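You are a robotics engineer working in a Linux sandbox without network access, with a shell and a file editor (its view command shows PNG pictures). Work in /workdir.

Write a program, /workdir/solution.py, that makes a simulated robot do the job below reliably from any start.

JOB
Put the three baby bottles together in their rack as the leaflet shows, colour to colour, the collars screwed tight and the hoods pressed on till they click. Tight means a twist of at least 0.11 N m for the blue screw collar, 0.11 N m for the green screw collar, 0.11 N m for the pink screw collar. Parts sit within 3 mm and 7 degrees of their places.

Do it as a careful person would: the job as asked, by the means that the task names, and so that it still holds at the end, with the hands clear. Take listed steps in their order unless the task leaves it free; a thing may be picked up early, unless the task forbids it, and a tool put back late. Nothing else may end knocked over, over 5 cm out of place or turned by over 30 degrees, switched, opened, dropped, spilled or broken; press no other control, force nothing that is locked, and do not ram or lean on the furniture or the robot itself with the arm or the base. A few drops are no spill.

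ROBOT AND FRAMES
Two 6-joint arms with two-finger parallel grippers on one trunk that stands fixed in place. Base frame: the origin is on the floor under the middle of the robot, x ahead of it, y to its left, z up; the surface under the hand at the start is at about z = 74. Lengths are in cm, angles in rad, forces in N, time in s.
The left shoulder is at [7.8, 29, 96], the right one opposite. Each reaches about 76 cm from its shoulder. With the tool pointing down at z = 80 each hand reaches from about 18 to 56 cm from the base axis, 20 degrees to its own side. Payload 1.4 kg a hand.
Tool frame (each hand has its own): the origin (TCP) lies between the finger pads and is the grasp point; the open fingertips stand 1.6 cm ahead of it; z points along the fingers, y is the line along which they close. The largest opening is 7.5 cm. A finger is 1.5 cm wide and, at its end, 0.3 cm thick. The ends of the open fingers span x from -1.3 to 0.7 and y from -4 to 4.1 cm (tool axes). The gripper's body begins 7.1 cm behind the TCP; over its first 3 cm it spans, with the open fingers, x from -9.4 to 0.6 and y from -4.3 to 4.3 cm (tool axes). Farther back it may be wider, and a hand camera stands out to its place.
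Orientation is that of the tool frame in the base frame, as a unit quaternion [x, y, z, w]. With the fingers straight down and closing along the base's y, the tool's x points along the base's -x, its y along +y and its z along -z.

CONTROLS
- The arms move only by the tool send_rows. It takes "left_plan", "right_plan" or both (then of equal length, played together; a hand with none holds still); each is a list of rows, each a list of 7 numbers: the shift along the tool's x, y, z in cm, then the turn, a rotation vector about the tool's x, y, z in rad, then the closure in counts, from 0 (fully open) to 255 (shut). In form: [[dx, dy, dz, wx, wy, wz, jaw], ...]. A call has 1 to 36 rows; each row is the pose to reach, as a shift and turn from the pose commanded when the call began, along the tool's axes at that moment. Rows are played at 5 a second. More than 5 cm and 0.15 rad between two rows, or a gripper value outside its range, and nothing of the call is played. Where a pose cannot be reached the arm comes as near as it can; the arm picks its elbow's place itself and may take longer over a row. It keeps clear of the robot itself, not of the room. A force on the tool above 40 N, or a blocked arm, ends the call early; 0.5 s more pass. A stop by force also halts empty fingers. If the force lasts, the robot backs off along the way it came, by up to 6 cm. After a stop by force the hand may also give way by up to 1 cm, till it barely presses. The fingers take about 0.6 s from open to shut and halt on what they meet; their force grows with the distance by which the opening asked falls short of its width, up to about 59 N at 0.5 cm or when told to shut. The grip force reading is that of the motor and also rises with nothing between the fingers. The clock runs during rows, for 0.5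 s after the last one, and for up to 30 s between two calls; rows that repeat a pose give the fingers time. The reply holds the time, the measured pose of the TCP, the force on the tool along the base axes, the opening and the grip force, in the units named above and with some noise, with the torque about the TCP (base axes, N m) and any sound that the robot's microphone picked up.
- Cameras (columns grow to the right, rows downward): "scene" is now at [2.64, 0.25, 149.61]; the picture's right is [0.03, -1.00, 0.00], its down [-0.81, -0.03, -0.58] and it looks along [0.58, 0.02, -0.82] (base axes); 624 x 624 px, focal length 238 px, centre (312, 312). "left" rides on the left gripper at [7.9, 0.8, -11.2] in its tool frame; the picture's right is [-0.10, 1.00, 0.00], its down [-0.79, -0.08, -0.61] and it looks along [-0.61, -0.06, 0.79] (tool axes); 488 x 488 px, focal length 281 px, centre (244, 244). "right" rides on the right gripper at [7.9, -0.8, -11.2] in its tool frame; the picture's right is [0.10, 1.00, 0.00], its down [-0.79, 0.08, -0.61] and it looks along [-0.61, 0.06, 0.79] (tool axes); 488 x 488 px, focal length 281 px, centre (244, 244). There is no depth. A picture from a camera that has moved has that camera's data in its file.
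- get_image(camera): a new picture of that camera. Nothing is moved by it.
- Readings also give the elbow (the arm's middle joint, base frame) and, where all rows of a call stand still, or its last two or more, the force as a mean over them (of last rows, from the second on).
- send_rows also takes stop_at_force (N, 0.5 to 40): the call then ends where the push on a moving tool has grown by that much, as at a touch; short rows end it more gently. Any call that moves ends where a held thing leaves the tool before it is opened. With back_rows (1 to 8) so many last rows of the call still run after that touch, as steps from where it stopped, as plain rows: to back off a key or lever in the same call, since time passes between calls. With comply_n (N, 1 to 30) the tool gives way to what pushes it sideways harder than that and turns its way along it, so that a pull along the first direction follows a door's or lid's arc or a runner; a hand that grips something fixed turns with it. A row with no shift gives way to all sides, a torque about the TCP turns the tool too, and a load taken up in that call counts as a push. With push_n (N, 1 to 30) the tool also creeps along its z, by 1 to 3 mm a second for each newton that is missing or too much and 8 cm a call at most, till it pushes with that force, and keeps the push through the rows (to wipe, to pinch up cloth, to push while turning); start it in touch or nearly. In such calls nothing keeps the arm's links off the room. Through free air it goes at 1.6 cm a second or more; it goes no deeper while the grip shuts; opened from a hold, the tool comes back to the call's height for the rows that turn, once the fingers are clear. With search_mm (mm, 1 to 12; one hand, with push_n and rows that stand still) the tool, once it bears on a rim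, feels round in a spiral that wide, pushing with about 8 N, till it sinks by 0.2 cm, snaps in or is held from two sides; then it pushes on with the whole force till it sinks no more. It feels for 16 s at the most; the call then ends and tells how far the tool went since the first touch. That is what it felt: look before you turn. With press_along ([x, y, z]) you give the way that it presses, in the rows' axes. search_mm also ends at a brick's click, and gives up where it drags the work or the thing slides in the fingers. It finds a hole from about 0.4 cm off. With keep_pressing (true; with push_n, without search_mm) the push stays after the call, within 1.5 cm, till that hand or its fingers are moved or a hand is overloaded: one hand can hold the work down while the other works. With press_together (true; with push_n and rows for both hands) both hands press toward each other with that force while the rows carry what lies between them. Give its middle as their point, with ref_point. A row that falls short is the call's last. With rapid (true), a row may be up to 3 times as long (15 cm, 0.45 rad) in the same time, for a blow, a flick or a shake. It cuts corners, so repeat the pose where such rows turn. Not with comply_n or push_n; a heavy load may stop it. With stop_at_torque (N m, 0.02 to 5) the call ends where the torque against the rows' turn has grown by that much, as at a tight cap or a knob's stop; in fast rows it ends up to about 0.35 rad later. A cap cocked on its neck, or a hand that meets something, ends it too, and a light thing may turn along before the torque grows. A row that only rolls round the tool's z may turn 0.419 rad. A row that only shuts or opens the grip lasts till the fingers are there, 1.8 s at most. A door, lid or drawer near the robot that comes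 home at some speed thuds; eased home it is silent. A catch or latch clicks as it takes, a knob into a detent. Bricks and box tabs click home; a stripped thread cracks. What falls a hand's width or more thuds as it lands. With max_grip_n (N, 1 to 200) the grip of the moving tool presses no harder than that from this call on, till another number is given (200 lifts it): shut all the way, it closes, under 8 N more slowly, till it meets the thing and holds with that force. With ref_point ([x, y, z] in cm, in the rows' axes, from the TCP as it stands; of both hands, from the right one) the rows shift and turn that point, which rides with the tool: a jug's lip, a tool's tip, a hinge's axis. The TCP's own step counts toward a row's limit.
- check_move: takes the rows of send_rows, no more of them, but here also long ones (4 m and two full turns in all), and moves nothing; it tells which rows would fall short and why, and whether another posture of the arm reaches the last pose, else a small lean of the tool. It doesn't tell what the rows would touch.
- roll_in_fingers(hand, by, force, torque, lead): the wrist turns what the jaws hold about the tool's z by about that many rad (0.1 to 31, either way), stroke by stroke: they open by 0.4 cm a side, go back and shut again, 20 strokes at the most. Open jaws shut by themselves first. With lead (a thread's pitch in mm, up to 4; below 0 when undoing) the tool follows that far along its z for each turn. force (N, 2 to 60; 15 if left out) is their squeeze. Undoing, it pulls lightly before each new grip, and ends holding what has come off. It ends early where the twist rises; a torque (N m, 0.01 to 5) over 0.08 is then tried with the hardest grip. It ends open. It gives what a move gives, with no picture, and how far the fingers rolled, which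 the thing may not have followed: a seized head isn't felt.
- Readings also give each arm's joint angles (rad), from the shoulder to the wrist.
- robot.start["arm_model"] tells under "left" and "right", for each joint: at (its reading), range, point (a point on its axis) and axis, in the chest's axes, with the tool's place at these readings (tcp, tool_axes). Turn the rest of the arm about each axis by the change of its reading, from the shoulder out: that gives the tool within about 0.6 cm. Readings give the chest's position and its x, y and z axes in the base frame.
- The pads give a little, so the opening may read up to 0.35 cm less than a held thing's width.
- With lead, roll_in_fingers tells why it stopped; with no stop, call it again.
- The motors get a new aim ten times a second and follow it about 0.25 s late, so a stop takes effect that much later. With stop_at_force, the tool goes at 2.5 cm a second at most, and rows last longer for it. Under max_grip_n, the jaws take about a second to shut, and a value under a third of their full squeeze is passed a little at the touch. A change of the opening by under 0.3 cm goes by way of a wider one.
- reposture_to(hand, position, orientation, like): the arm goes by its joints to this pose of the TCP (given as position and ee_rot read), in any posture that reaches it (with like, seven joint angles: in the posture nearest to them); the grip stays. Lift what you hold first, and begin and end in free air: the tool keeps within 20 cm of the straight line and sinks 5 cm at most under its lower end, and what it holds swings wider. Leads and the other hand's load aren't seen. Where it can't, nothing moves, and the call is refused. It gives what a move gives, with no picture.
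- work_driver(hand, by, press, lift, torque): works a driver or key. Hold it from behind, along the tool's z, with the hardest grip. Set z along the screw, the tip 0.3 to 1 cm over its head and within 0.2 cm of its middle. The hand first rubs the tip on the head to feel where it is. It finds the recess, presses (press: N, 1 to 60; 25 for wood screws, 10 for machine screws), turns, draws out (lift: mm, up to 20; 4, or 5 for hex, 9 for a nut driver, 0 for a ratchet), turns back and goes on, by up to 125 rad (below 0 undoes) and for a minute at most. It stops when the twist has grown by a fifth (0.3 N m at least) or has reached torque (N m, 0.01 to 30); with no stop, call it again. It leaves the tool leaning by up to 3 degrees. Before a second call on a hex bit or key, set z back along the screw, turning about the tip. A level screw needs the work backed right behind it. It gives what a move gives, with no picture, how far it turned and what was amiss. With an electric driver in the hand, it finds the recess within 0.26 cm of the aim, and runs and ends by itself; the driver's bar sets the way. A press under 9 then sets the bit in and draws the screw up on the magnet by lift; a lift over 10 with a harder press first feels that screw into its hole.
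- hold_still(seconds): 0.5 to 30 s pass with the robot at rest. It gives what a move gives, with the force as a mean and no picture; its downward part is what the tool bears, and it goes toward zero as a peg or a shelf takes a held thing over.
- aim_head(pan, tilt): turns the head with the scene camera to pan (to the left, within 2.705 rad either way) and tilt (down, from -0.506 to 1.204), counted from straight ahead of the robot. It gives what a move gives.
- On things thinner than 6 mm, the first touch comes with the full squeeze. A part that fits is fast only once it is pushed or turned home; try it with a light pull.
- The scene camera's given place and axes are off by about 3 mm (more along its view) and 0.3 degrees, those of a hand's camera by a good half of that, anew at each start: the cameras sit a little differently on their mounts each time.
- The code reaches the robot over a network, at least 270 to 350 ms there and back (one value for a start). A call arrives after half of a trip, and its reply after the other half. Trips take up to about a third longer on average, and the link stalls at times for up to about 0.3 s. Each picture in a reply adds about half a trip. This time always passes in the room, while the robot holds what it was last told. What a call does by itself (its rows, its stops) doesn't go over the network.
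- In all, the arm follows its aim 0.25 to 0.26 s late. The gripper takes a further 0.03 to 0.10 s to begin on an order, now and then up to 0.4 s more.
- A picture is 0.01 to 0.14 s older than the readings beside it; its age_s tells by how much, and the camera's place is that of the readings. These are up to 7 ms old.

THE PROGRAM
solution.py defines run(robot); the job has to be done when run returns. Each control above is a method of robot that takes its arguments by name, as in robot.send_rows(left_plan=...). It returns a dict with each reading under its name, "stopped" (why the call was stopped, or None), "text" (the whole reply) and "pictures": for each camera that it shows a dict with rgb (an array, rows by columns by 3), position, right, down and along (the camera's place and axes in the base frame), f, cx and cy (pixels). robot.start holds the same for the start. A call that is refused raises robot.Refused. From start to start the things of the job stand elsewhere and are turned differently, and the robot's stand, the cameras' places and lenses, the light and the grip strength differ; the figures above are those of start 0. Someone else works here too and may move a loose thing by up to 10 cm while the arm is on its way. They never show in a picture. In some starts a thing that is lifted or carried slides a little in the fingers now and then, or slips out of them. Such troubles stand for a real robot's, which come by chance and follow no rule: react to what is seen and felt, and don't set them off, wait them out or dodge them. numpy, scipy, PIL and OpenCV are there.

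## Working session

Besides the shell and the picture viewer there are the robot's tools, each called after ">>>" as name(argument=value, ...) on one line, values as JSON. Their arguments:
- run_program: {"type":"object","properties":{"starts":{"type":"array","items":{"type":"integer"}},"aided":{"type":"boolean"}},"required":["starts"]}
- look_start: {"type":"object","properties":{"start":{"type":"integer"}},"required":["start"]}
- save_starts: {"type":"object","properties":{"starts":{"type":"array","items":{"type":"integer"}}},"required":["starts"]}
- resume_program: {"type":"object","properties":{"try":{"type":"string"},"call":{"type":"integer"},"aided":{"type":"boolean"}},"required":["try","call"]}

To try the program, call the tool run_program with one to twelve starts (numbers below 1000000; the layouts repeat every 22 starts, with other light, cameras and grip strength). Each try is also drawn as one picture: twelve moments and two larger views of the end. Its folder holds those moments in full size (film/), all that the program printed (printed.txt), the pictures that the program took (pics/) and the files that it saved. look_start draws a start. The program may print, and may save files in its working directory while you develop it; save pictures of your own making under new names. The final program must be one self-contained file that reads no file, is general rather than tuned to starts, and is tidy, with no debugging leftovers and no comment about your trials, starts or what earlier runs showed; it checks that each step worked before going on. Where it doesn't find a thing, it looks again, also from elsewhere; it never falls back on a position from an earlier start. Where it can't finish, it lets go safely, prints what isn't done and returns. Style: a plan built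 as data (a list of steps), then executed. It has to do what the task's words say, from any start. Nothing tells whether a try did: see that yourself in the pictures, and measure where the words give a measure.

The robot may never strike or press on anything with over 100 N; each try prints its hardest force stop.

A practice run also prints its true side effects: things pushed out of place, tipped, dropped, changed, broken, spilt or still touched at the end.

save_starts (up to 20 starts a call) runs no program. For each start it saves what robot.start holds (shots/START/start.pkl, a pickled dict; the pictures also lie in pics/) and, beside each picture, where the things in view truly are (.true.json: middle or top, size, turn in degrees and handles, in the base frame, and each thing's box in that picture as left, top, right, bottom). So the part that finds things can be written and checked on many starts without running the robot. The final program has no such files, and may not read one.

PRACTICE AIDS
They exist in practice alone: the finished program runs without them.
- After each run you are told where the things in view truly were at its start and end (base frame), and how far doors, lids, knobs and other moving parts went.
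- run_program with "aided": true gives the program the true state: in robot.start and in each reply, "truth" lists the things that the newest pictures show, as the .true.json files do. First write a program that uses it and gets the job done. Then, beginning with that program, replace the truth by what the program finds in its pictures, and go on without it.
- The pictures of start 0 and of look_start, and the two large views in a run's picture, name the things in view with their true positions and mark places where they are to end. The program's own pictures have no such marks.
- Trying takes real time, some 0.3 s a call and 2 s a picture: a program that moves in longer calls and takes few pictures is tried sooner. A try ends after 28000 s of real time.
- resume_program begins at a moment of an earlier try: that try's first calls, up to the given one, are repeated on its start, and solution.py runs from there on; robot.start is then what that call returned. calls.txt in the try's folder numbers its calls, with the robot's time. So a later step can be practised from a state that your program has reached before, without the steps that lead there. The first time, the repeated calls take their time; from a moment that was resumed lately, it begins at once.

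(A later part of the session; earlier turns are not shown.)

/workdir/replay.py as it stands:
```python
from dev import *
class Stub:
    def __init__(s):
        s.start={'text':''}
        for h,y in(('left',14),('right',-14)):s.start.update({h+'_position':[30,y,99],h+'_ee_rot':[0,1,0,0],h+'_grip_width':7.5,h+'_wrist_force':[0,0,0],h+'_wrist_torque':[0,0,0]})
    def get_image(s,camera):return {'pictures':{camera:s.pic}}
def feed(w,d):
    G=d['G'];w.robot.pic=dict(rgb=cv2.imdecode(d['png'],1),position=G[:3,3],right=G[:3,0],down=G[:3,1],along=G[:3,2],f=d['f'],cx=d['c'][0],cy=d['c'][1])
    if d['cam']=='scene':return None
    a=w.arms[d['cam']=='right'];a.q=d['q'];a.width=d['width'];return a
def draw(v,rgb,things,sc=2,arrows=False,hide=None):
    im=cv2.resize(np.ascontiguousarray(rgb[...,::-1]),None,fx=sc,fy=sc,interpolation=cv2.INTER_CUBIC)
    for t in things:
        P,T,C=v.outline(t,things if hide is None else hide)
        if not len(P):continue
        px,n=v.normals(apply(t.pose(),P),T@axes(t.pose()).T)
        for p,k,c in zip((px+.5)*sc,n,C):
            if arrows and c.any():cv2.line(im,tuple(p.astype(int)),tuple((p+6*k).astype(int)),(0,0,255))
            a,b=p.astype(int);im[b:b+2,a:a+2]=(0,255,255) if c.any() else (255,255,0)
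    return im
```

```bash
cd /workdir; cat tmp/det.py | head -50; cat tmp/e_search.py | head -20; grep -h FOUND runs/03[045]*/log.txt | grep -v "MISSING {}" | sed 's/.*MISSING/MISSING/' | sort | uniq -c; for d in runs/03[045]*; do echo $d $(grep -m1 -E "STEP (secure|seat)|SURVEYED" $d/log.txt); done
```

```text
from replay import *
import time
ALL=[(k,c) for k in('bottle','collar','hood') for c in COLOURS]+[(k,None) for k in('tube','insert','teat')]*3
def do(s,show=False):
    D,T=pickle.load(open(f'data/survey{s}.pkl','rb'));w=World(Stub());t0=time.time()
    feed(w,D[0]);views=[w.view()];w.furnish(views[0]);rgbs=[w.robot.pic['rgb']];qs=[]
    for d in D[1:]:
        f=w.look(feed(w,d));views.append(f.view);rgbs.append(w.robot.pic['rgb']);qs.append(f.quality())
    views[0].locate();t1=time.time();c=pos(w.rack.local)
    spots=c+grid(np.arange(-23,33,.6),np.arange(-62,62,.6),[0]);spots=spots[w.room[1].distance(spots+UP)>0]
    F=Finder(views,w.furniture,w.things,spots);found=[x for k in('collar','hood','insert','bottle','teat','tube') for c_ in (COLOURS if k in('collar','hood','bottle') else [None]) for x in F.find(k,c_,1 if c_ else 3)];t2=time.time()
    msg=[];err=[]
    for t in T:
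        k=kind_of(t['name']);P=true_pose(t);cand=[x for x in found if x.kind==k and (not x.colour or x.colour in t['name'])]
        x=min(cand,key=lambda x:norm(x.middle()-t['centre']),default=None)
        if x is None:msg.append(f"MISS {t['name']}{t['centre']}");continue
        e=norm(x.middle()-t['centre']);a=abs(np.degrees(angle_between(x.local[:3,2],UP))-t['tilt']);err.append((e,a))
        if e>1.2 or a>9:msg.append(f"{x}{np.round(t['centre']).astype(int)} e{e:.1f} a{a:.0f} t{t['tilt']} s{x.score:.2f}")
    for x in found:
        r=min(norm(x.middle()[:2]-[6,30]),norm(x.middle()[:2]-[6,-30]));tl=np.degrees(angle_between(x.local[:3,2],UP))
        if x.colour=='pink' and x.kind!='bottle' and (r>68 or tl>25):msg.append(f'[{x} r{r:.1f} t{tl:.0f}]')
    rej=max([(sc,str(x)) for sc,x in F.trials if x not in found and all(norm(x.middle()-y.middle())>4 for y in found)],default=(0,''))
    lo=min((x.score,str(x)) for x in found)
    print(s,f'{t1-t0:.0f}+{t2-t1:.0f}s q{np.min(qs):.2f} n{len(found)} e{np.median(err,0).round(1)} lo {lo[0]:.2f} {lo[1]} rej {rej[0]:.2f} {rej[1]}','|',*msg,flush=True)
    w.robot=None;pickle.dump((w,found,T),open(f'data/world{s}.pkl','wb'))
    if show:
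        ims=[draw(v,r,w.things+found,1) for v,r in zip(views[1:],rgbs[1:])];ims=[im[:330] for im in ims]
        sc=cv2.resize(draw(views[0],rgbs[0],w.things+found,3)[600:1260,460:1436],(976,660))
        cv2.imwrite('tmp/m.png',np.vstack([np.hstack([sc,np.vstack(ims[:2])]),np.hstack(ims[2:5]),np.hstack(ims[5:8])]))
    return w,found,F
if __name__=='__main__':
    for s in sys.argv[1:]:do(int(s),len(sys.argv)==2)
def feel(arm, force, width, rows=2):
    down = -UP @ axes(forward(arm.base, arm.command))
    p0 = pos(arm.tool())
    reply = arm.robot.send_rows(**{arm.name + '_plan': [[0] * 6 + [arm.jaw]] * rows}, push_n=force, search_mm=width, press_along=down.tolist())
    arm.read(reply); log('FEEL moved', pos(arm.tool()) - p0, 'F', arm.force, 'T', arm.torque, 't', reply['time'], 'w', arm.width)
    arm.command, arm.heading, arm.adrift = arm.q, np.zeros(6), True
def run(robot):
    global CARRY_GRIP
    CARRY_GRIP = 200
    job = resume(robot, '025_start0', 25, False); world = job.world
    for a in world.arms: a.read(robot.start); a.adrift = True
    thing = job.part_for('bottle', 'blue')
    while not thing.holder: job.pick(thing, job.planner(thing, 'blue').first_leg())
    leg = job.planner(thing, 'blue').first_leg(); arm = leg.arm
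    def goal(h, d): return shift(d[0], d[1], h) @ job.seat_of('bottle', 'blue') @ leg.target @ inv(thing.local)
    for d, force, width in (((0, 0), 6, 6), ((0.5, 0), 6, 8), ((-0.5, 0), 6, 8), ((0, 0.5), 6, 8), ((0, -0.5), 3, 12), ((0.5, 0.5), 10, 12)):
        log('TRY', d, force, width)
        world.travel(arm, goal(4.8, d)); job.check_hold(arm, 0.5 * SLID)
        arm.follow(arm.straight(goal(2.7, d))); job.check_hold(arm); arm.settle(goal(2.7, d), 0.1, 0.25, 3, pos(thing.local))
        job.check_hold(arm); job.sits(thing, 'blue')
      2 MISSING {('insert', None): 1}
     10 MISSING {('insert', None): 2}
      1 MISSING {('teat', None): 1}
      6 MISSING {('teat', None): 2}
     11 MISSING {('tube', None): 1}
runs/030_start23 STEP seat bottle blue #27 t=43.0 cpu=23
runs/030_start25 STEP seat bottle blue #27 t=44.4 cpu=24
runs/030_start28 STEP seat bottle blue #27 t=45.1 cpu=27
runs/030_start31 STEP seat bottle blue #27 t=44.3 cpu=22
runs/030_start33 STEP seat bottle blue #27 t=44.8 cpu=30
runs/030_start36 STEP seat bottle blue #49 t=107.1 cpu=27
runs/034_start22 STEP secure tube None #27 t=45.5 cpu=26
runs/034_start24 STEP secure tube None #49 t=111.9 cpu=35
runs/034_start27 STEP secure tube None #27 t=43.4 cpu=24
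runs/034_start29 STEP secure tube None #27 t=44.7 cpu=25
runs/034_start34 STEP secure tube None #49 t=101.8 cpu=22
runs/034_start50 STEP secure tube None #27 t=46.0 cpu=25
runs/034_start55 STEP secure tube None #49 t=108.3 cpu=33
runs/034_start63 STEP secure tube None #27 t=44.1 cpu=28
runs/035_start18 SURVEYED 27
runs/035_start2 SURVEYED 27
runs/035_start5 SURVEYED 27
runs/035_start7 SURVEYED 27
```

```bash
cd /workdir; wc -l src/*; cat src/10_geometry.py src/20_shapes.py
```

```text
   168 src/10_geometry.py
   204 src/20_shapes.py
   190 src/30_view.py
   125 src/40_fit.py
   179 src/45_find.py
   228 src/50_arm.py
   228 src/60_world.py
   234 src/70_planner.py
   402 src/80_job.py
    47 src/90_run.py
  2005 total
from collections import Counter, namedtuple
from contextlib import suppress

import cv2
import numpy as np
from scipy.optimize import linear_sum_assignment
from scipy.spatial import cKDTree
from scipy.spatial.transform import Rotation

cv2.setNumThreads(1)

# ---------------------------------------------------------------------------
# Poses are 4 x 4 matrices (cm); every helper takes whole stacks of them.
# ---------------------------------------------------------------------------

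TABLE = 74.0
UP = np.array([0.0, 0.0, 1.0])
rad = np.radians


class Trouble(Exception):
    """A step did not go as it should."""


def norm(v):
    return np.sqrt((np.asarray(v) ** 2).sum(-1))


def unit(v):
    return v / (norm(v)[..., None] + 1e-12)


def rot(axis, angle):
    angle = np.asarray(angle, float)
    i, j = (axis + 1) % 3, (axis + 2) % 3
    T = np.zeros(angle.shape + (4, 4))
    T[..., axis, axis] = T[..., 3, 3] = 1
    T[..., i, i] = T[..., j, j] = np.cos(angle)
    T[..., j, i] = np.sin(angle)
    T[..., i, j] = -T[..., j, i]
    return T


def shift(x, y=None, z=None):
    p = np.asarray(x, float) if y is None else np.stack(np.broadcast_arrays(x, y, z), -1)
    T = np.zeros(p.shape[:-1] + (4, 4)) + np.eye(4)
    T[..., :3, 3] = p
    return T


def pos(T):
    return T[..., :3, 3]


def axes(T):
    return T[..., :3, :3]


def inv(T):
    out = T.copy()
    out[..., :3, :3] = np.swapaxes(axes(T), -1, -2)
    out[..., :3, 3] = -(axes(out) @ pos(T)[..., None])[..., 0]
    return out


def apply(T, points):
    return points @ np.swapaxes(axes(T), -1, -2) + pos(T)[..., None, :]


def turn_matrix(w):
    return Rotation.from_rotvec(np.reshape(w, (-1, 3))).as_matrix().reshape(np.shape(w) + (3,))


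def turn_vector(R):
    return Rotation.from_matrix(R.reshape(-1, 3, 3)).as_rotvec().reshape(R.shape[:-1])


def displaced(T, d):
    """T shifted by d[:3] and turned about its own origin by d[3:], in its parent's axes."""
    out = shift(pos(T) + d[..., :3])
    out[..., :3, :3] = turn_matrix(d[..., 3:]) @ axes(T)
    return out


def difference(A, B):
    """The displacement that takes A to B."""
    return np.concatenate([pos(B) - pos(A), turn_vector(axes(B) @ np.swapaxes(axes(A), -1, -2))], -1)


def along(point, axis):
    """A pose at point whose z lies along axis."""
    return shift(point) @ rot(2, np.arctan2(axis[..., 1], axis[..., 0])) @ rot(1, np.arccos(np.clip(axis[..., 2], -1, 1)))


def angle_between(a, b):
    return np.arccos(np.clip((unit(a) * unit(b)).sum(-1), -1, 1))


def grid(*ranges):
    return np.stack(np.meshgrid(*ranges, indexing="ij"), -1).reshape(-1, len(ranges)).astype(float)


def along_line(corners, step):
    """Points and tangents, about step apart, on a polyline."""
    corners = np.asarray(corners, float)
    points, tangents = [], []
    for a, b in zip(corners[:-1], corners[1:]):
        n = max(1, int(norm(b - a) / step + 0.5))
        points.append(a + (b - a) * ((np.arange(n) + 0.5) / n)[:, None])
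        tangents.append(np.tile(unit(b - a), (n, 1)))
    return np.vstack(points), np.vstack(tangents)


# ---------------------------------------------------------------------------
# Kinematics of one arm: swivel, three pitch joints, wrist yaw and wrist roll.
# ---------------------------------------------------------------------------

UPPER_ARM, FOREARM, FOREARM_BEND, WRIST_LINK = 26.4, np.hypot(6, 24.5), np.arctan2(6, 24.5), 7.4
WRIST_TO_TCP = np.array([4.4, 0.0, 16.63])
JOINT_LOW = np.array([-2.5, -1.53, 0.035, -1.536, -1.536, -2.059])
JOINT_HIGH = np.array([2.5, 2.05, 3.05, 1.536, 1.536, 2.059])


def skeleton(base, q):
    """Shoulder, elbow, end of the forearm and wrist."""
    pitch = np.cumsum(q[..., 1:4], -1) - [0, FOREARM_BEND, 0]
    links = np.array([UPPER_ARM, FOREARM, WRIST_LINK])
    zero = np.zeros(pitch.shape[:-1] + (1,))
    r = 2 + np.concatenate([zero, np.cumsum(links * np.sin(pitch), -1)], -1)
    z = np.concatenate([zero, np.cumsum(links * np.cos(pitch), -1)], -1)
    return base + np.stack([r * np.cos(q[..., :1]), r * np.sin(q[..., :1]), z], -1)


def forward(base, q):
    turn = rot(2, q[..., 0]) @ rot(1, q[..., 1:4].sum(-1)) @ rot(0, q[..., 4]) @ rot(2, q[..., 5])
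    return shift(skeleton(base, q)[..., 3, :]) @ turn @ shift(WRIST_TO_TCP)


def slack(q):
    """How far (rad) the joints stay from a limit or a straight elbow."""
    return np.minimum(np.minimum(q - JOINT_LOW, JOINT_HIGH - q).min(-1), 0.4 * (q[..., 2] - FOREARM_BEND))


def backward(base, T):
    """Joint angles for T and their slack, which is negative out of reach."""
    wrist = pos(T) - axes(T) @ WRIST_TO_TCP - base
    swivel = np.arctan2(wrist[..., 1], wrist[..., 0])
    M = rot(2, -swivel) @ T
    pitch = np.arctan2(M[..., 0, 2], M[..., 2, 2]) % (2 * np.pi)
    r = norm(wrist[..., :2]) - 2 - WRIST_LINK * np.sin(pitch)
    z = wrist[..., 2] - WRIST_LINK * np.cos(pitch)
    c = (r * r + z * z - UPPER_ARM ** 2 - FOREARM ** 2) / (2 * UPPER_ARM * FOREARM)
    bend = np.arccos(np.clip(c, -1, 1))
    shoulder = np.arctan2(r, z) - np.arctan2(FOREARM * np.sin(bend), UPPER_ARM + FOREARM * np.cos(bend))
    elbow = bend + FOREARM_BEND
    q = np.stack([swivel, shoulder, elbow, pitch - shoulder - elbow,
                  -np.arcsin(np.clip(M[..., 1, 2], -1, 1)), np.arctan2(M[..., 1, 0], M[..., 1, 1])], -1)
    return q, np.where(c < 1, slack(q), 1 - c)


def jacobian(base, q):
    """How the tool shifts and turns with each joint."""
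    T, swivel = forward(base, q), rot(2, q[..., 0])
    pitched = swivel @ rot(1, q[..., 1:4].sum(-1))
    spins = np.stack([swivel[..., :3, 2]] + [swivel[..., :3, 1]] * 3 + [pitched[..., :3, 0], T[..., :3, 2]], -2)
    points = skeleton(base, q)[..., [0, 0, 1, 2, 3, 3], :]
    points[..., 0, :] = base
    return np.swapaxes(np.concatenate([np.cross(spins, pos(T)[..., None, :] - points), spins], -1), -1, -2)
# ---------------------------------------------------------------------------
# Shapes: their visible edges, what they hide and how far a point is from them.
# Tangents run so that the shape lies on the same side of every outer edge.
# ---------------------------------------------------------------------------

CREASE, BODY, BAND = range(3)


class Lathe:
    """A body of revolution about z; its section runs out along the bottom, up and in again."""

    CELL, PAD = 0.05, 7.0

    def __init__(self, section, band=None, ball=None):
        self.section = np.array(section + section[:1], float)
        self.band, self.ball = band, ball
        self.radius, self.height = self.section.max(0)
        self.middle = np.array([0, 0, self.height / 2])
        self.reach = np.hypot(self.radius, self.height / 2)
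        self.runs = np.diff(self.section, axis=0)
        self.normals = unit(self.runs[:, ::-1] * [1, -1])
        core = self.section[:-1] - 0.012 * (self.normals + np.roll(self.normals, 1, 0)) * (self.section[:-1, :1] > 0)
        self.core = np.vstack([core, core[:1]])
        size = ((np.array([self.height + 2 * self.PAD, self.radius + self.PAD])) / self.CELL).astype(int)
        solid = cv2.fillPoly(np.zeros(size, "u1"), [np.round((self.section + [0, self.PAD]) / self.CELL).astype("i4")], 1)
        self.field = self.CELL * (cv2.distanceTransform(1 - solid, cv2.DIST_L2, 5) - cv2.distanceTransform(solid, cv2.DIST_L2, 5))
        self.girths = self.CELL * (solid * np.arange(size[1])).max(1)
        self.rims = self.circles(self.section[cv2.convexHull(self.section.astype("f4"), returnPoints=False)[:, 0]], 0.7)
        self.skin = self.circles(np.vstack([along_line(self.section, 1.1)[0], self.section]), 1.1)
        self.skin = self.skin[np.unique(np.round(self.skin / 1.1), axis=0, return_index=True)[1]]

    @staticmethod
    def circles(rings, step):
        turns = [np.linspace(0, 2 * np.pi, max(4, int(2 * np.pi * r / step)), endpoint=False) for r, _ in rings]
        return np.vstack([np.stack([r * np.cos(a), r * np.sin(a), z + 0 * a], 1) for (r, z), a in zip(rings, turns) if r > 0])

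    def distance(self, points):
        r = np.hypot(points[..., 0], points[..., 1]) / self.CELL + 0.5
        z = (points[..., 2] + self.PAD) / self.CELL + 0.5
        rows, columns = self.field.shape
        return self.field[np.clip(z, 0, rows - 1).astype(int), np.clip(r, 0, columns - 1).astype(int)]

    def girth(self, points):
        return self.girths[np.clip((points[..., 2] + self.PAD) / self.CELL + 0.5, 0, len(self.girths) - 1).astype(int)]

    def breadth(self, points):
        """How far the body extends along y, to either side, at points of its xz plane."""
        return np.sqrt(np.maximum(self.girth(points) ** 2 - points[..., 0] ** 2, 0))

    def holds(self, points):
        """Whether points lie in the body or its hollow."""
        return norm(points[..., :2]) < self.girth(points)

    def hides(self, points, eye):
        """Whether the body lies between each point and the eye."""
        D, far = unit(eye - points), norm(eye - points)[:, None]
        (r0, z0), (dr, dz) = self.core[:-1].T, np.diff(self.core, axis=0).T
        dz = np.where(abs(dz) < 1e-4, 1e-4, dz)
        e, f = r0 + dr / dz * (points[:, 2:] - z0), dr / dz * D[:, 2:]
        a = (D[:, :2] ** 2).sum(1)[:, None] - f * f + 1e-12
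        b = (points[:, :2] * D[:, :2]).sum(1)[:, None] - e * f
        square = b * b - a * ((points[:, :2] ** 2).sum(1)[:, None] - e * e)
        t = (np.array([-1, 1])[:, None, None] * np.sqrt(np.maximum(square, 0)) - b) / a
        part = (points[:, 2:] + t * D[:, 2:] - z0) / dz
        return ((square > 0) & (part >= 0) & (part <= 1) & (t > 0.06) & (t < far)).any((0, 2))

    def edges(self, eye, step):
        """Points, tangents and sorts of the outline, the creases and the band's borders as the eye sees them."""
        off, bearing = np.hypot(*eye[:2]) + 1e-9, np.arctan2(eye[1], eye[0])
        rows = []

        def circle(r, z, normals, sharp, outward, sort):
            count = max(6, int(2 * np.pi * r / step))
            a = (np.arange(count) + 0.5) * 2 * np.pi / count
            front, back = (n[0] * (off * np.cos(a) - r) + n[1] * (eye[2] - z) > 0 for n in normals)
            block = np.tile([r, z, 0, 0, 0, 1.0, *outward, 0], (count, 1))
            block[:, 2], block[:, 8] = a, np.where(front != back, BODY, sort)
            rows.append(block[(front != back) | (front & sharp)])

        for i, (start, run, n) in enumerate(zip(self.section, self.runs, self.normals)):
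            cosine = (start[0] - n[1] * (eye[2] - start[1]) / n[0]) / off if abs(n[0]) > 1e-6 and start[0] + run[0] / 2 > 0 else 2
            if abs(cosine) < 1:
                points, tangents = along_line([start, start + run], step)
                banded = (self.band[0] < points[:, 1]) & (points[:, 1] < self.band[1]) if self.band else np.zeros(len(points))
                for sign in (1, -1):
                    rows.append(np.c_[points, np.full(len(points), sign * np.arccos(cosine)), tangents,
                                      np.tile([0, *n], (len(points), 1)), BODY + banded])
            if start[0] > 0:
                circle(*start, (self.normals[i - 1], n), self.normals[i - 1] @ n < 0.64, unit(self.normals[i - 1] + n), CREASE)
        for z, way in zip(self.band or (), (-1, 1)):
            circle(self.radius + 0.01, z, [(1, 0), (1, 0)], True, (0, way), BAND)
        r, z, a, dr, dz, round_, nr, nz, sorts = np.vstack(rows).T
        c, s = np.cos(a + bearing), np.sin(a + bearing)
        points, tangents = np.stack([r * c, r * s, z], 1), np.stack([dr * c - round_ * s, dr * s + round_ * c, dz], 1)
        across = unit(np.cross(tangents, points - eye))
        way = np.where((across * np.stack([nr * c, nr * s, nz], 1)).sum(1) < 0, -1, 1)[:, None]
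        sorts[(sorts == BODY) & self.hides(points + 0.2 * way * across + 0.3 * unit(eye - points), 2 * points - eye)] = CREASE
        shown = ~self.hides(points, eye)
        return points[shown], (tangents * way)[shown], sorts[shown].astype(int)


class Slab:
    """A box that stands on z = 0 with its middle over the origin."""

    def __init__(self, *size):
        self.half = np.array(size, float) / 2
        self.height = size[2]
        self.middle, self.reach = self.half * UP, norm(self.half)

    def distance(self, points):
        out = abs(points - self.middle) - self.half
        return norm(np.maximum(out, 0)) + np.minimum(out.max(-1), 0)

    def edges(self, eye, step):
        corners = self.half[:2] * np.array([[1, 1], [1, -1], [-1, -1], [-1, 1], [1, 1]])
        lines = []
        for a, b in zip(corners[:-1], corners[1:]):
            z = 0 if (a + b) @ (eye[:2] - a) > 0 else self.height
            lines.append(along_line([[*a, z], [*b, z]], 2 * step))
        points, tangents = map(np.vstack, zip(*lines))
        return points, tangents, np.full(len(points), BODY)


# A ball is the height and radius of the plainest blob of a part.
SHAPES = {
    "bottle": Lathe([(0, 0), (2.2, 0), (2.56, 0.42), (2.54, 7.55), (2.05, 8.35), (2.05, 9.8), (1.77, 9.8), (1.77, 8.25), (2.28, 7.2), (2.28, 0.3),
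                     (0, 0.3)], band=(3.1, 5.7), ball=(4.4, 2.5)),
    "tube": Lathe([(0, 0), (0.4, 0), (0.4, 5.32), (1.64, 6.75), (1.64, 7.76), (2.02, 7.76), (2.02, 7.96), (1.22, 7.96), (1.22, 8.92),
                   (0.97, 8.92), (0.97, 7.95), (0, 7.95)], ball=(7.3, 1.8)),
    "insert": Lathe([(0, 0), (0.82, 0), (0.97, 0.85), (1.1, 0.85), (1.1, 1.7), (0, 1.7)], ball=(0.9, 1.15)),
    "teat": Lathe([(0, 0), (2.03, 0), (2.03, 0.3), (1.57, 0.3), (1.57, 2.23), (1.1, 2.88), (0.57, 3.5), (0.57, 4.3), (0.45, 4.62), (0, 4.7)],
                  ball=(1.2, 2.0)),
    "collar": Lathe([(2.19, 0), (2.51, 0), (2.55, 1.88), (2.12, 1.88), (2.12, 2.55), (1.6, 2.55), (1.6, 1.68), (2.19, 1.68)], ball=(1.2, 2.55)),
    "hood": Lathe([(0, 0), (2.49, 0), (2.45, 1.35), (2.43, 3.0), (2.19, 4.17), (1.59, 4.78), (0, 4.8)], ball=(2.2, 2.8)),
}
RING = Lathe([(2.65, 0.8), (3.08, 0.8), (3.08, 2.8), (2.82, 2.8), (2.65, 2.5)])
POST = Lathe([(0, 0.8), (1.0, 0.8), (1.0, 4.8), (0.55, 4.8), (0.55, 2.0), (0, 2.0)])
PLATE, BOARD, LEAFLET = Slab(9.5, 28, 0.8), Slab(30, 24.5, 0.8), Slab(30, 42, 0.5)

# Tints on the red-green and yellow-blue axes, counted from the grey of the table; (0, 0) stands for none.
TINTS = {"blue": (-0.58, -0.66), "green": (-0.68, 0.26), "pink": (0.76, 0.04), "insert": (0.63, 1.05), "teat": (0.22, 0.44),
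         "tube": (-0.06, -0.1), "bottle": (-0.05, -0.1), "board": (0.33, 0.59), None: (0, 0)}
COLOURS = ("blue", "green", "pink")


class Piece:
    """A shape at an offset, with a tint for each sort of its edges."""

    def __init__(self, shape, offset=(0, 0, 0), body=None, band=None, depth=1.0):
        self.shape, self.offset = shape, shift(offset)
        self.tints = depth * np.array([TINTS[None], TINTS[body], TINTS[band]])


class Thing:
    """A rigid thing; its pose is in the tool's frame while it is held."""

    def __init__(self, kind, pose, colour=None, pieces=None):
        self.kind, self.colour, self.local = kind, colour, pose
        self.pieces = pieces or [Piece(SHAPES[kind], body=kind if kind in TINTS else colour, band=colour, depth=0.45 if kind == "hood" else 1)]
        self.shape = self.pieces[0].shape
        self.holder = None
        self.seated = self.clicked = False

    def __str__(self):
        return f"{self.colour} {self.kind}" if self.colour else self.kind

    def pose(self):
        return self.holder.tool() @ self.local if self.holder else self.local

    def point(self, height):
        return pos(self.pose() @ shift(0, 0, height))

    def middle(self):
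        return self.point(self.shape.height / 2)

    def nudge(self, d):
        self.local = displaced(self.local, d)

    def scatter(self, spread):
        """The covariance of the pose under shifts and turns of this spread, about the TCP if held, else about the middle."""
        link = np.eye(6)
        link[:3, 3:] = np.cross(np.eye(3), pos(self.local) - (0 if self.holder else self.middle())).T
        return link @ np.diag(np.square(spread)) @ link.T

    def distance(self, points):
        return np.min([piece.shape.distance(apply(inv(self.pose() @ piece.offset), points)) for piece in self.pieces], 0)


# The gripper in its tool frame: the outline of a finger (y counts from its pad) and spheres (x, y, z, radius).
FINGER_OUTLINE = np.array([[0.53, 1.36, -2.3], [0.62, 0.57, -0.4], [0.51, 0.39, 1.6], [0.77, 0, 1.6], [-0.67, -0.05, 1.48], [-3.39, 0.32, -0.86]])
FINGER_HULL = np.vstack([FINGER_OUTLINE, [[0.7, 3.3, -5.6], [0.7, 0, -5.6], [-5.3, 0, -3.5], [-9.5, 0, -5.4], [-9.5, 3.0, -5.6]]])
FINGER_POINTS = np.vstack([[[0.7, 0, 1.6], [0.7, 0.38, 1.6], [0, 0.2, 1.6], [-0.8, 0, 1.6], [-0.8, 0.38, 1.6]]] + [along_line(line, step)[0] for line, step in (
    ([[0.7, 0, 1.6], [0.7, 0, -5.5]], 1.0), ([[0.7, 0.38, 1.6], [0.7, 0.6, -0.4], [0.7, 1.4, -2.3], [0.7, 3.0, -5.5]], 0.9),
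    ([[-0.8, 0, 1.6], [-5.5, 0, -3.5], [-9.5, 0, -5.4]], 1.2), ([[-0.8, 0.38, 1.6], [-3.0, 0.7, -0.8], [-5.5, 1.7, -3.5], [-9.0, 2.8, -5.4]], 1.2),
    ([[-0.4, 0.5, 0.6], [-2.0, 1.6, -2.5], [-4.0, 3.0, -5.5]], 1.4))])
HAND_SPHERES = np.vstack([
    np.c_[grid(np.linspace(-9, 0, 5), np.linspace(-3.6, 3.6, 5), [-6.4]), np.full(25, 1.1)],
    np.c_[grid([-8, -4.4, -0.8], [-2.8, 2.8], [-7.8]), np.full(6, 2.0)],
    [[-4.4, 0, z, 3.6] for z in (-10.5, -13.5, -16.5, -19)],
    [[x, 0, -12.2, 1.4] for x in (0, 2, 4, 6)]])


def finger_points(points, width):
    return np.vstack([(points + [0, width / 2, 0]) * [1, side, 1] for side in (1, -1)])
```

```bash
cd /workdir; cat src/30_view.py src/40_fit.py
```

```text
# ---------------------------------------------------------------------------
# Pictures, and one Gaussian estimate of all poses that they correct.
# ---------------------------------------------------------------------------

BLURS = (5, 2.5, 1.3, 0.7)


def likeness(distance, tint):
    return 1 / (1 + (distance / (0.06 + 0.3 * norm(tint))) ** 2)


def camera_pose(picture):
    u, _, vt = np.linalg.svd(np.array([picture["right"], picture["down"], picture["along"]]).T)
    pose = shift(picture["position"])
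    pose[:3, :3] = u @ vt
    return pose


class Estimate:
    """The joint covariance of everything that can be nudged."""

    def __init__(self):
        self.blocks, self.cov = {}, np.zeros((0, 0))

    def reset(self, item, cov):
        """Forget what was known of item."""
        if item not in self.blocks:
            self.blocks[item] = slice(len(self.cov), len(self.cov) + len(cov))
            self.cov = np.pad(self.cov, (0, len(cov)))
        self.loosen(item, cov, keep=0.0)

    def loosen(self, item, cov, keep=1.0):
        block = self.blocks[item]
        self.cov[block] *= np.reshape(keep, (-1, 1))
        self.cov[:, block] *= keep
        self.cov[block, block] += (np.diag(np.square(cov)) if np.ndim(cov) == 1 else cov) + 1e-10 * np.eye(len(cov))

    def of(self, item):
        return self.cov[self.blocks[item], self.blocks[item]]

    def nudge(self, d):
        for item, block in self.blocks.items():
            item.nudge(d[block])


class Mount:
    """How a camera sits off its given place, in its own axes, and the tint that it gives to grey."""

    def __init__(self):
        self.offset, self.grey = np.eye(4), None

    def nudge(self, d):
        self.offset = displaced(self.offset, d)


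class View:
    """One picture. With an arm it is that hand's, and follows the estimate of the hand's pose."""

    def __init__(self, picture, mount, arm=None):
        self.mount, self.arm, self.held = mount, arm, arm and arm.held
        self.given = arm.camera if arm else camera_pose(picture)
        if arm:
            self.q, self.width = arm.q.copy(), arm.width
        self.f, self.centre, self.size = picture["f"], np.array([picture["cx"], picture["cy"]]) - 0.5, len(picture["rgb"])
        r, g, b = np.moveaxis(np.log(cv2.GaussianBlur(picture["rgb"].astype("f4"), (0, 0), 0.6) + 12), -1, 0)
        self.tones = np.dstack([(r + g + b) / 3, 1.5 * (r - g), 1.2 * ((r + g) / 2 - b)])
        self.blurs = {}
        self.locate()
        self.cover = np.zeros((self.size, self.size), "u1")
        if arm:
            self.mask_gripper()
        self.balance()

    def balance(self):
        """Take the camera's colour cast, as seen on the table, out of the tones."""
        if self.mount.grey is None:
            points = grid(np.arange(25, 75, 0.7), np.arange(-55, 55, 0.7), [TABLE])
            tints, grey = self.sample(self.tones, self.project(points[self.shows(points)]))[:, 1:], np.array([0.06, 0.13])
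            for reach in (0.3, 0.15, 0.08, 0.05):
                grey = np.median(tints[norm(tints - grey) < max(reach, np.percentile(norm(tints - grey), 5))], 0)
            self.mount.grey = grey
        self.tones[..., 1:] -= self.mount.grey

    def locate(self):
        self.tool = self.arm.tool(self.q) if self.arm else np.eye(4)
        self.pose = self.tool @ self.given @ self.mount.offset
        self.eye = pos(self.pose)

    def mask_gripper(self):
        """Mark the fingers with 1 and the gripper's body with 2."""
        body = grid([-9.7, 0.7], [-4.6, 4.6], [-5.4, -9.5])
        for value, hull in [(1, half) for half in np.split(finger_points(FINGER_HULL, self.width), 2)] + [(2, body)]:
            hull = cv2.convexHull(np.round(self.project(apply(self.tool, hull))).astype("i4"))
            cv2.fillConvexPoly(self.cover, hull, value)
            cv2.polylines(self.cover, [hull], True, value, 9)
        self.cover[int(0.82 * self.size):, int(0.15 * self.size):int(0.85 * self.size)] = 2

    def project(self, points, pose=None):
        local = apply(inv(self.pose if pose is None else pose), points)
        return self.centre + self.f * local[..., :2] / np.maximum(local[..., 2:], 0.5)

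    def scale(self, points):
        """Pixels to the centimetre at these points."""
        return self.f / norm(points - self.eye)

    def blur_for(self, point, length):
        return BLURS[abs(np.log(np.array(BLURS) / (length * self.scale(point)))).argmin()]

    def sample(self, image, pixels):
        flat = pixels.reshape(-1, pixels.shape[-2], 2).astype("f4")
        return cv2.remap(image, flat, None, cv2.INTER_LINEAR, borderMode=cv2.BORDER_REPLICATE).reshape(pixels.shape[:-1] + image.shape[2:])

    def shows(self, points):
        """Whether points fall in the picture and clear of the gripper."""
        pixels = self.project(points)
        inside = ((pixels > 3) & (pixels < self.size - 4)).all(-1) & ((points - self.eye) @ self.pose[:3, 2] > 2)
        column, row = np.moveaxis(np.clip(pixels + 0.5, 0, self.size - 1).astype(int), -1, 0)
        cover = self.cover[row, column]
        if self.arm:
            between = abs((points - pos(self.tool)) @ self.tool[:3, 1]) < self.width / 2 + 0.3 * (self.held is not None)
            cover = np.where((cover == 1) & between, 0, cover)
        return inside & (cover == 0)

    def normals(self, points, tangents):
        pixels = self.project(points)
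        return pixels, unit(self.project(points + 0.01 * tangents) - pixels)[..., ::-1] * [1, -1]

    def find_edges(self, pixels, normals, tints, reach):
        """Distance along each normal to the likeliest edge in the picture, and that edge's strength."""
        steps = np.arange(-reach - 2.5, reach + 2.6, 0.5)
        line, side = pixels[:, None] + normals[:, None] * steps[:, None], normals[:, None, ::-1] * [-1, 1]
        tones = sum(self.sample(self.tones, line + k * side) for k in (-1, 0, 1)) / 3
        unlike = norm(tones[..., 1:] - tints[:, None])
        sense = np.tanh((unlike[:, 8:] - unlike[:, :-8]) / 0.06) * tints.any(1)[:, None]
        slope = norm(tones[:, 2:] - tones[:, :-2]) + 1e-6
        left, inner, right = slope[:, 2:-4], slope[:, 3:-3], slope[:, 4:-2]
        score = ((inner >= left) & (inner > right)) * np.sqrt(np.minimum(inner, 0.2)) * np.exp(-0.5 * (steps[4:-4] / (0.8 * reach)) ** 2) * (1 + 0.5 * sense)
        best, each = score.argmax(1) + 3, np.arange(len(score))
        # Tones are logarithms, which pulls an edge toward its dark side; its place is taken from plain brightness.
        before, top, after = ((np.log(slope) + tones[:, 1:-1, 0])[each, best + k] for k in (-2, 0, 2))
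        offset = np.clip(0.5 * (after - before) / np.maximum(2 * top - before - after, 0.15), -0.8, 0.8)
        return steps[best + 1] + offset, slope[each, best] * (score.max(1) > 0)

    def blurred(self, blur):
        """The direction of the edges round each pixel, as a doubled angle, and the tint there."""
        if blur not in self.blurs:
            dx, dy = (cv2.Sobel(self.tones, -1, k, 1 - k) / 8 for k in (1, 0))
            xx, xy, yy = (dx * dx).sum(2), (dx * dy).sum(2), (dy * dy).sum(2)
            field = np.dstack([xx - yy, 2 * xy]) / (xx + yy + 0.03 ** 2)[..., None]
            self.blurs[blur] = cv2.GaussianBlur(field, (0, 0), blur), cv2.GaussianBlur(self.tones[..., 1:], (0, 0), 0.5 * blur)
        return self.blurs[blur]

    def agreement(self, pixels, normals, tints, blur):
        """How well edges lie on the picture's edges, with their own tint on the inner side."""
        field, tint = self.blurred(blur)
        found = self.sample(field, pixels)
        nx, ny = normals[..., 0], normals[..., 1]
        aligned = (nx * nx - ny * ny) * found[..., 0] + 2 * nx * ny * found[..., 1]
        outside, inside = (norm(self.sample(tint, pixels + way * (0.5 + blur) * normals) - tints.astype("f4")) for way in (1, -1))
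        tinted = np.tanh((outside - inside) / 0.06) * likeness(inside, tints)
        return np.where(tints.any(-1), 0.6 * (aligned + tinted), aligned) * ((pixels > 0) & (pixels < self.size)).all(-1)

    def hidden(self, points, things):
        hidden = np.zeros(len(points), bool)
        for thing in things:
            for piece in thing.pieces:
                if isinstance(piece.shape, Lathe):
                    back = inv(thing.pose() @ piece.offset)
                    local, eye = apply(back, points), apply(back, self.eye[None])[0]
                    sight = unit(eye - local)
                    near = norm(piece.shape.middle - local) ** 2 - ((piece.shape.middle - local) * sight).sum(1) ** 2 < piece.shape.reach ** 2
                    if near.any():
                        hidden[near] |= piece.shape.hides(local[near], eye)
        return hidden

    def outline(self, thing, others=(), spacing=4.0):
        """Points and tangents, in the thing's own frame, and tints of the edges that this picture should show."""
        pose, found = thing.pose(), [np.zeros((0, 8))]
        for piece in thing.pieces:
            shape, eye = piece.shape, apply(inv(pose @ piece.offset), self.eye[None])[0]
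            far = norm(eye - shape.middle)
            if far < shape.reach or angle_between((shape.middle - eye) @ axes(pose).T, self.pose[:3, 2]) < 0.9 + shape.reach / far:
                points, tangents, sorts = shape.edges(eye, spacing * far / self.f)
                found.append(np.c_[points + pos(piece.offset), tangents, piece.tints[sorts]])
        found = np.vstack(found)
        found = found[self.shows(apply(pose, found[:, :3]))]
        found = found[~self.hidden(apply(pose, found[:, :3]), [other for other in others if other is not thing or len(thing.pieces) > 1])]
        cells = np.round(self.project(apply(pose, found[:, :3])) / (0.6 * spacing)) @ [1, 1000]
        found = found[np.sort(np.unique(cells, return_index=True)[1])]
        return found[:, :3], found[:, 3:6], found[:, 6:]
class Fit:
    """Brings the estimate into line with one picture."""

    def __init__(self, view, things, estimate):
        self.view, self.estimate = view, estimate
        self.things = [thing for thing in things if thing.holder in (None, view.arm)]
        self.total = np.zeros(len(estimate.cov))
        self.information = np.zeros_like(estimate.cov)
        self.support, self.count, self.outlines = Counter(), Counter(), {}
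        self.random = np.random.default_rng(0)
        self.trace()

    def trace(self, things=None):
        for thing in things or self.things:
            self.outlines[thing] = self.view.outline(thing, self.things)

    def edges(self, thing):
        points, tangents, tints = self.outlines[thing]
        pose = thing.pose()
        return apply(pose, points), tangents @ axes(pose).T, tints

    def nudge(self, d):
        self.total = self.total + d
        self.estimate.nudge(d)
        self.view.locate()

    def search(self, cov, pixels_at, normals, tints, blurs=(5, 2.5, 1.3)):
        """The displacement, drawn from cov, under which edges agree best with the picture."""
        values, vectors = np.linalg.eigh(cov)
        root = vectors * np.sqrt(np.maximum(values, 0))
        spread = norm(pixels_at(root.T) - pixels_at(np.zeros((1, 6)))).mean(1)
        best = np.zeros((1, 6))
        for k, blur in enumerate(blurs):
            if blur > 1.5 * spread.max() and k < len(blurs) - 1:
                continue
            first = len(best) == 1
            count = int(np.clip(25 * np.prod(1 + 1.5 * spread / blur), 100, 2500)) if first else 400
            noise = self.random.normal(size=(count, 6)) * (1.3 if first else np.minimum(0.7, 0.8 * blur / (spread + 1e-9)))
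            trial = np.vstack([best, best[np.arange(count) % len(best)] + noise])
            score = np.concatenate([self.view.agreement(pixels_at(part @ root.T), normals, tints, blur).mean(1)
                                    for part in np.array_split(trial, 1 + count // 400)])
            best = trial[np.argsort((trial ** 2).sum(1) * 0.004 / blur - score)[:8]]
        return root @ best[0]

    def take(self, item, link, d):
        """Nudge everything as is likeliest if link @ item's error is d."""
        block = self.estimate.blocks[item]
        cross = self.estimate.cov[:, block] @ link.T
        self.nudge(cross @ np.linalg.solve(link @ cross[block], d))

    def find_hand(self, leave_out=()):
        view = self.view
        found = [self.edges(thing) for thing in self.things if not thing.holder and thing not in leave_out]
        points, tangents, tints = (column[::1 + len(column) // 350] for column in map(np.vstack, zip(*found)))
        if len(points) > 20:
            link, camera = view.arm.error_map(view.q), view.given @ view.mount.offset
            d = self.search(link @ self.estimate.of(view.arm) @ link.T, lambda d: view.project(points, displaced(view.tool, d) @ camera),
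                            view.normals(points, tangents)[1], tints)
            self.take(view.arm, link, d)
            self.trace()

    def find_thing(self, thing):
        points, _, tints = self.outlines[thing]
        if len(points) > 8:
            parent = self.view.tool if thing.holder else np.eye(4)
            d = self.search(self.estimate.of(thing), lambda d: self.view.project(apply(parent @ displaced(thing.local, d), points)),
                            self.view.normals(*self.edges(thing)[:2])[1], tints)
            self.take(thing, np.eye(6), d)
            self.trace([thing])

    def measure(self, thing, points, tangents, tints, reach):
        """Normal equations from the edges of one thing (None: the fingers)."""
        view, blocks = self.view, self.estimate.blocks
        pixels, normals = view.normals(points, tangents)
        miss, strength = view.find_edges(pixels, normals, tints, reach)
        pull = np.c_[normals * view.f, -(normals * (pixels - view.centre)).sum(1)] @ axes(view.pose).T
        pull /= ((points - view.eye) @ view.pose[:3, 2])[:, None]

        def about(origin, frame=np.eye(4)):
            return np.c_[pull @ axes(frame), np.cross(points - origin, pull) @ axes(frame)]

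        columns = {view.mount: -about(view.eye, view.tool @ view.given)}
        if thing:
            columns[thing] = about(pos(thing.pose()), view.tool if thing.holder else np.eye(4))
            if view.arm and not thing.holder:
                columns[view.arm] = -about(pos(view.tool)) @ view.arm.error_map(view.q)
        weight = (strength > 0.02) / (1 + (miss / (0.3 * reach)) ** 2) ** 2 * min(1, 40 / len(miss)) / 0.6 ** 2
        # The edges of one thing err together by a part of a pixel, and most so in the size that they give it.
        middle = points.mean(0)
        shared = about(middle, along(middle, unit(middle - view.eye)))
        shared *= np.array([0.2, 0.2, 0.7 if thing and thing.kind in SHAPES else 0.25, 0.2, 0.2, 0.2]) / (np.sqrt((shared ** 2).mean(0)) + 1e-6)
        J = np.c_[np.hstack(list(columns.values())), miss]
        rest = J - shared @ np.linalg.solve((shared.T * weight) @ shared + np.eye(6), (shared.T * weight) @ J)
        self.support[thing], self.count[thing] = ((abs(rest[:, -1]) < 1.2) & (strength > 0.025)).mean(), len(miss)
        normal = (J[:, :-1].T * weight) @ rest
        return np.r_[tuple(blocks[item] for item in columns)], normal[:, :-1], normal[:, -1]

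    def refine(self, reaches, leave_out=(), least=0.0):
        """Pull the edges onto the picture's; with things left out, what the others do not tell stays as it was found."""
        view, cov, start = self.view, self.estimate.cov, self.total * bool(leave_out)
        for reach in reaches:
            found = [(thing, *self.edges(thing)) for thing in self.things if thing not in leave_out]
            if view.arm and not view.arm.held and view.width > 2.2:
                points, tangents = along_line(FINGER_OUTLINE, 0.2)
                found.append((None, apply(view.tool, finger_points(points, view.width)), finger_points(tangents, 0) @ axes(view.tool).T,
                              np.zeros((2 * len(points), 2))))
            self.information, slope = np.zeros_like(cov), np.zeros(len(cov))
            for thing, points, tangents, tints in found:
                if len(points) >= 6:
                    index, information, pull = self.measure(thing, points, tangents, tints, reach)
                    if self.support[thing] >= least:
                        self.information[np.ix_(index, index)] += information
                        slope[index] += pull
            total = start + cov @ np.linalg.solve(np.eye(len(cov)) + self.information @ cov, slope + self.information @ (self.total - start))
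            self.nudge(total - self.total)

    def quality(self):
        """The share of the expected edges that were found."""
        seen = [thing for thing in self.things if not thing.holder]
        return (10 + sum(self.support[thing] * self.count[thing] for thing in seen)) / (10 + sum(self.count[thing] for thing in seen))

    def commit(self):
        cov = self.estimate.cov
        cov = cov @ np.linalg.inv(np.eye(len(cov)) + self.information @ cov)
        self.estimate.cov = (cov + cov.T) / 2
```

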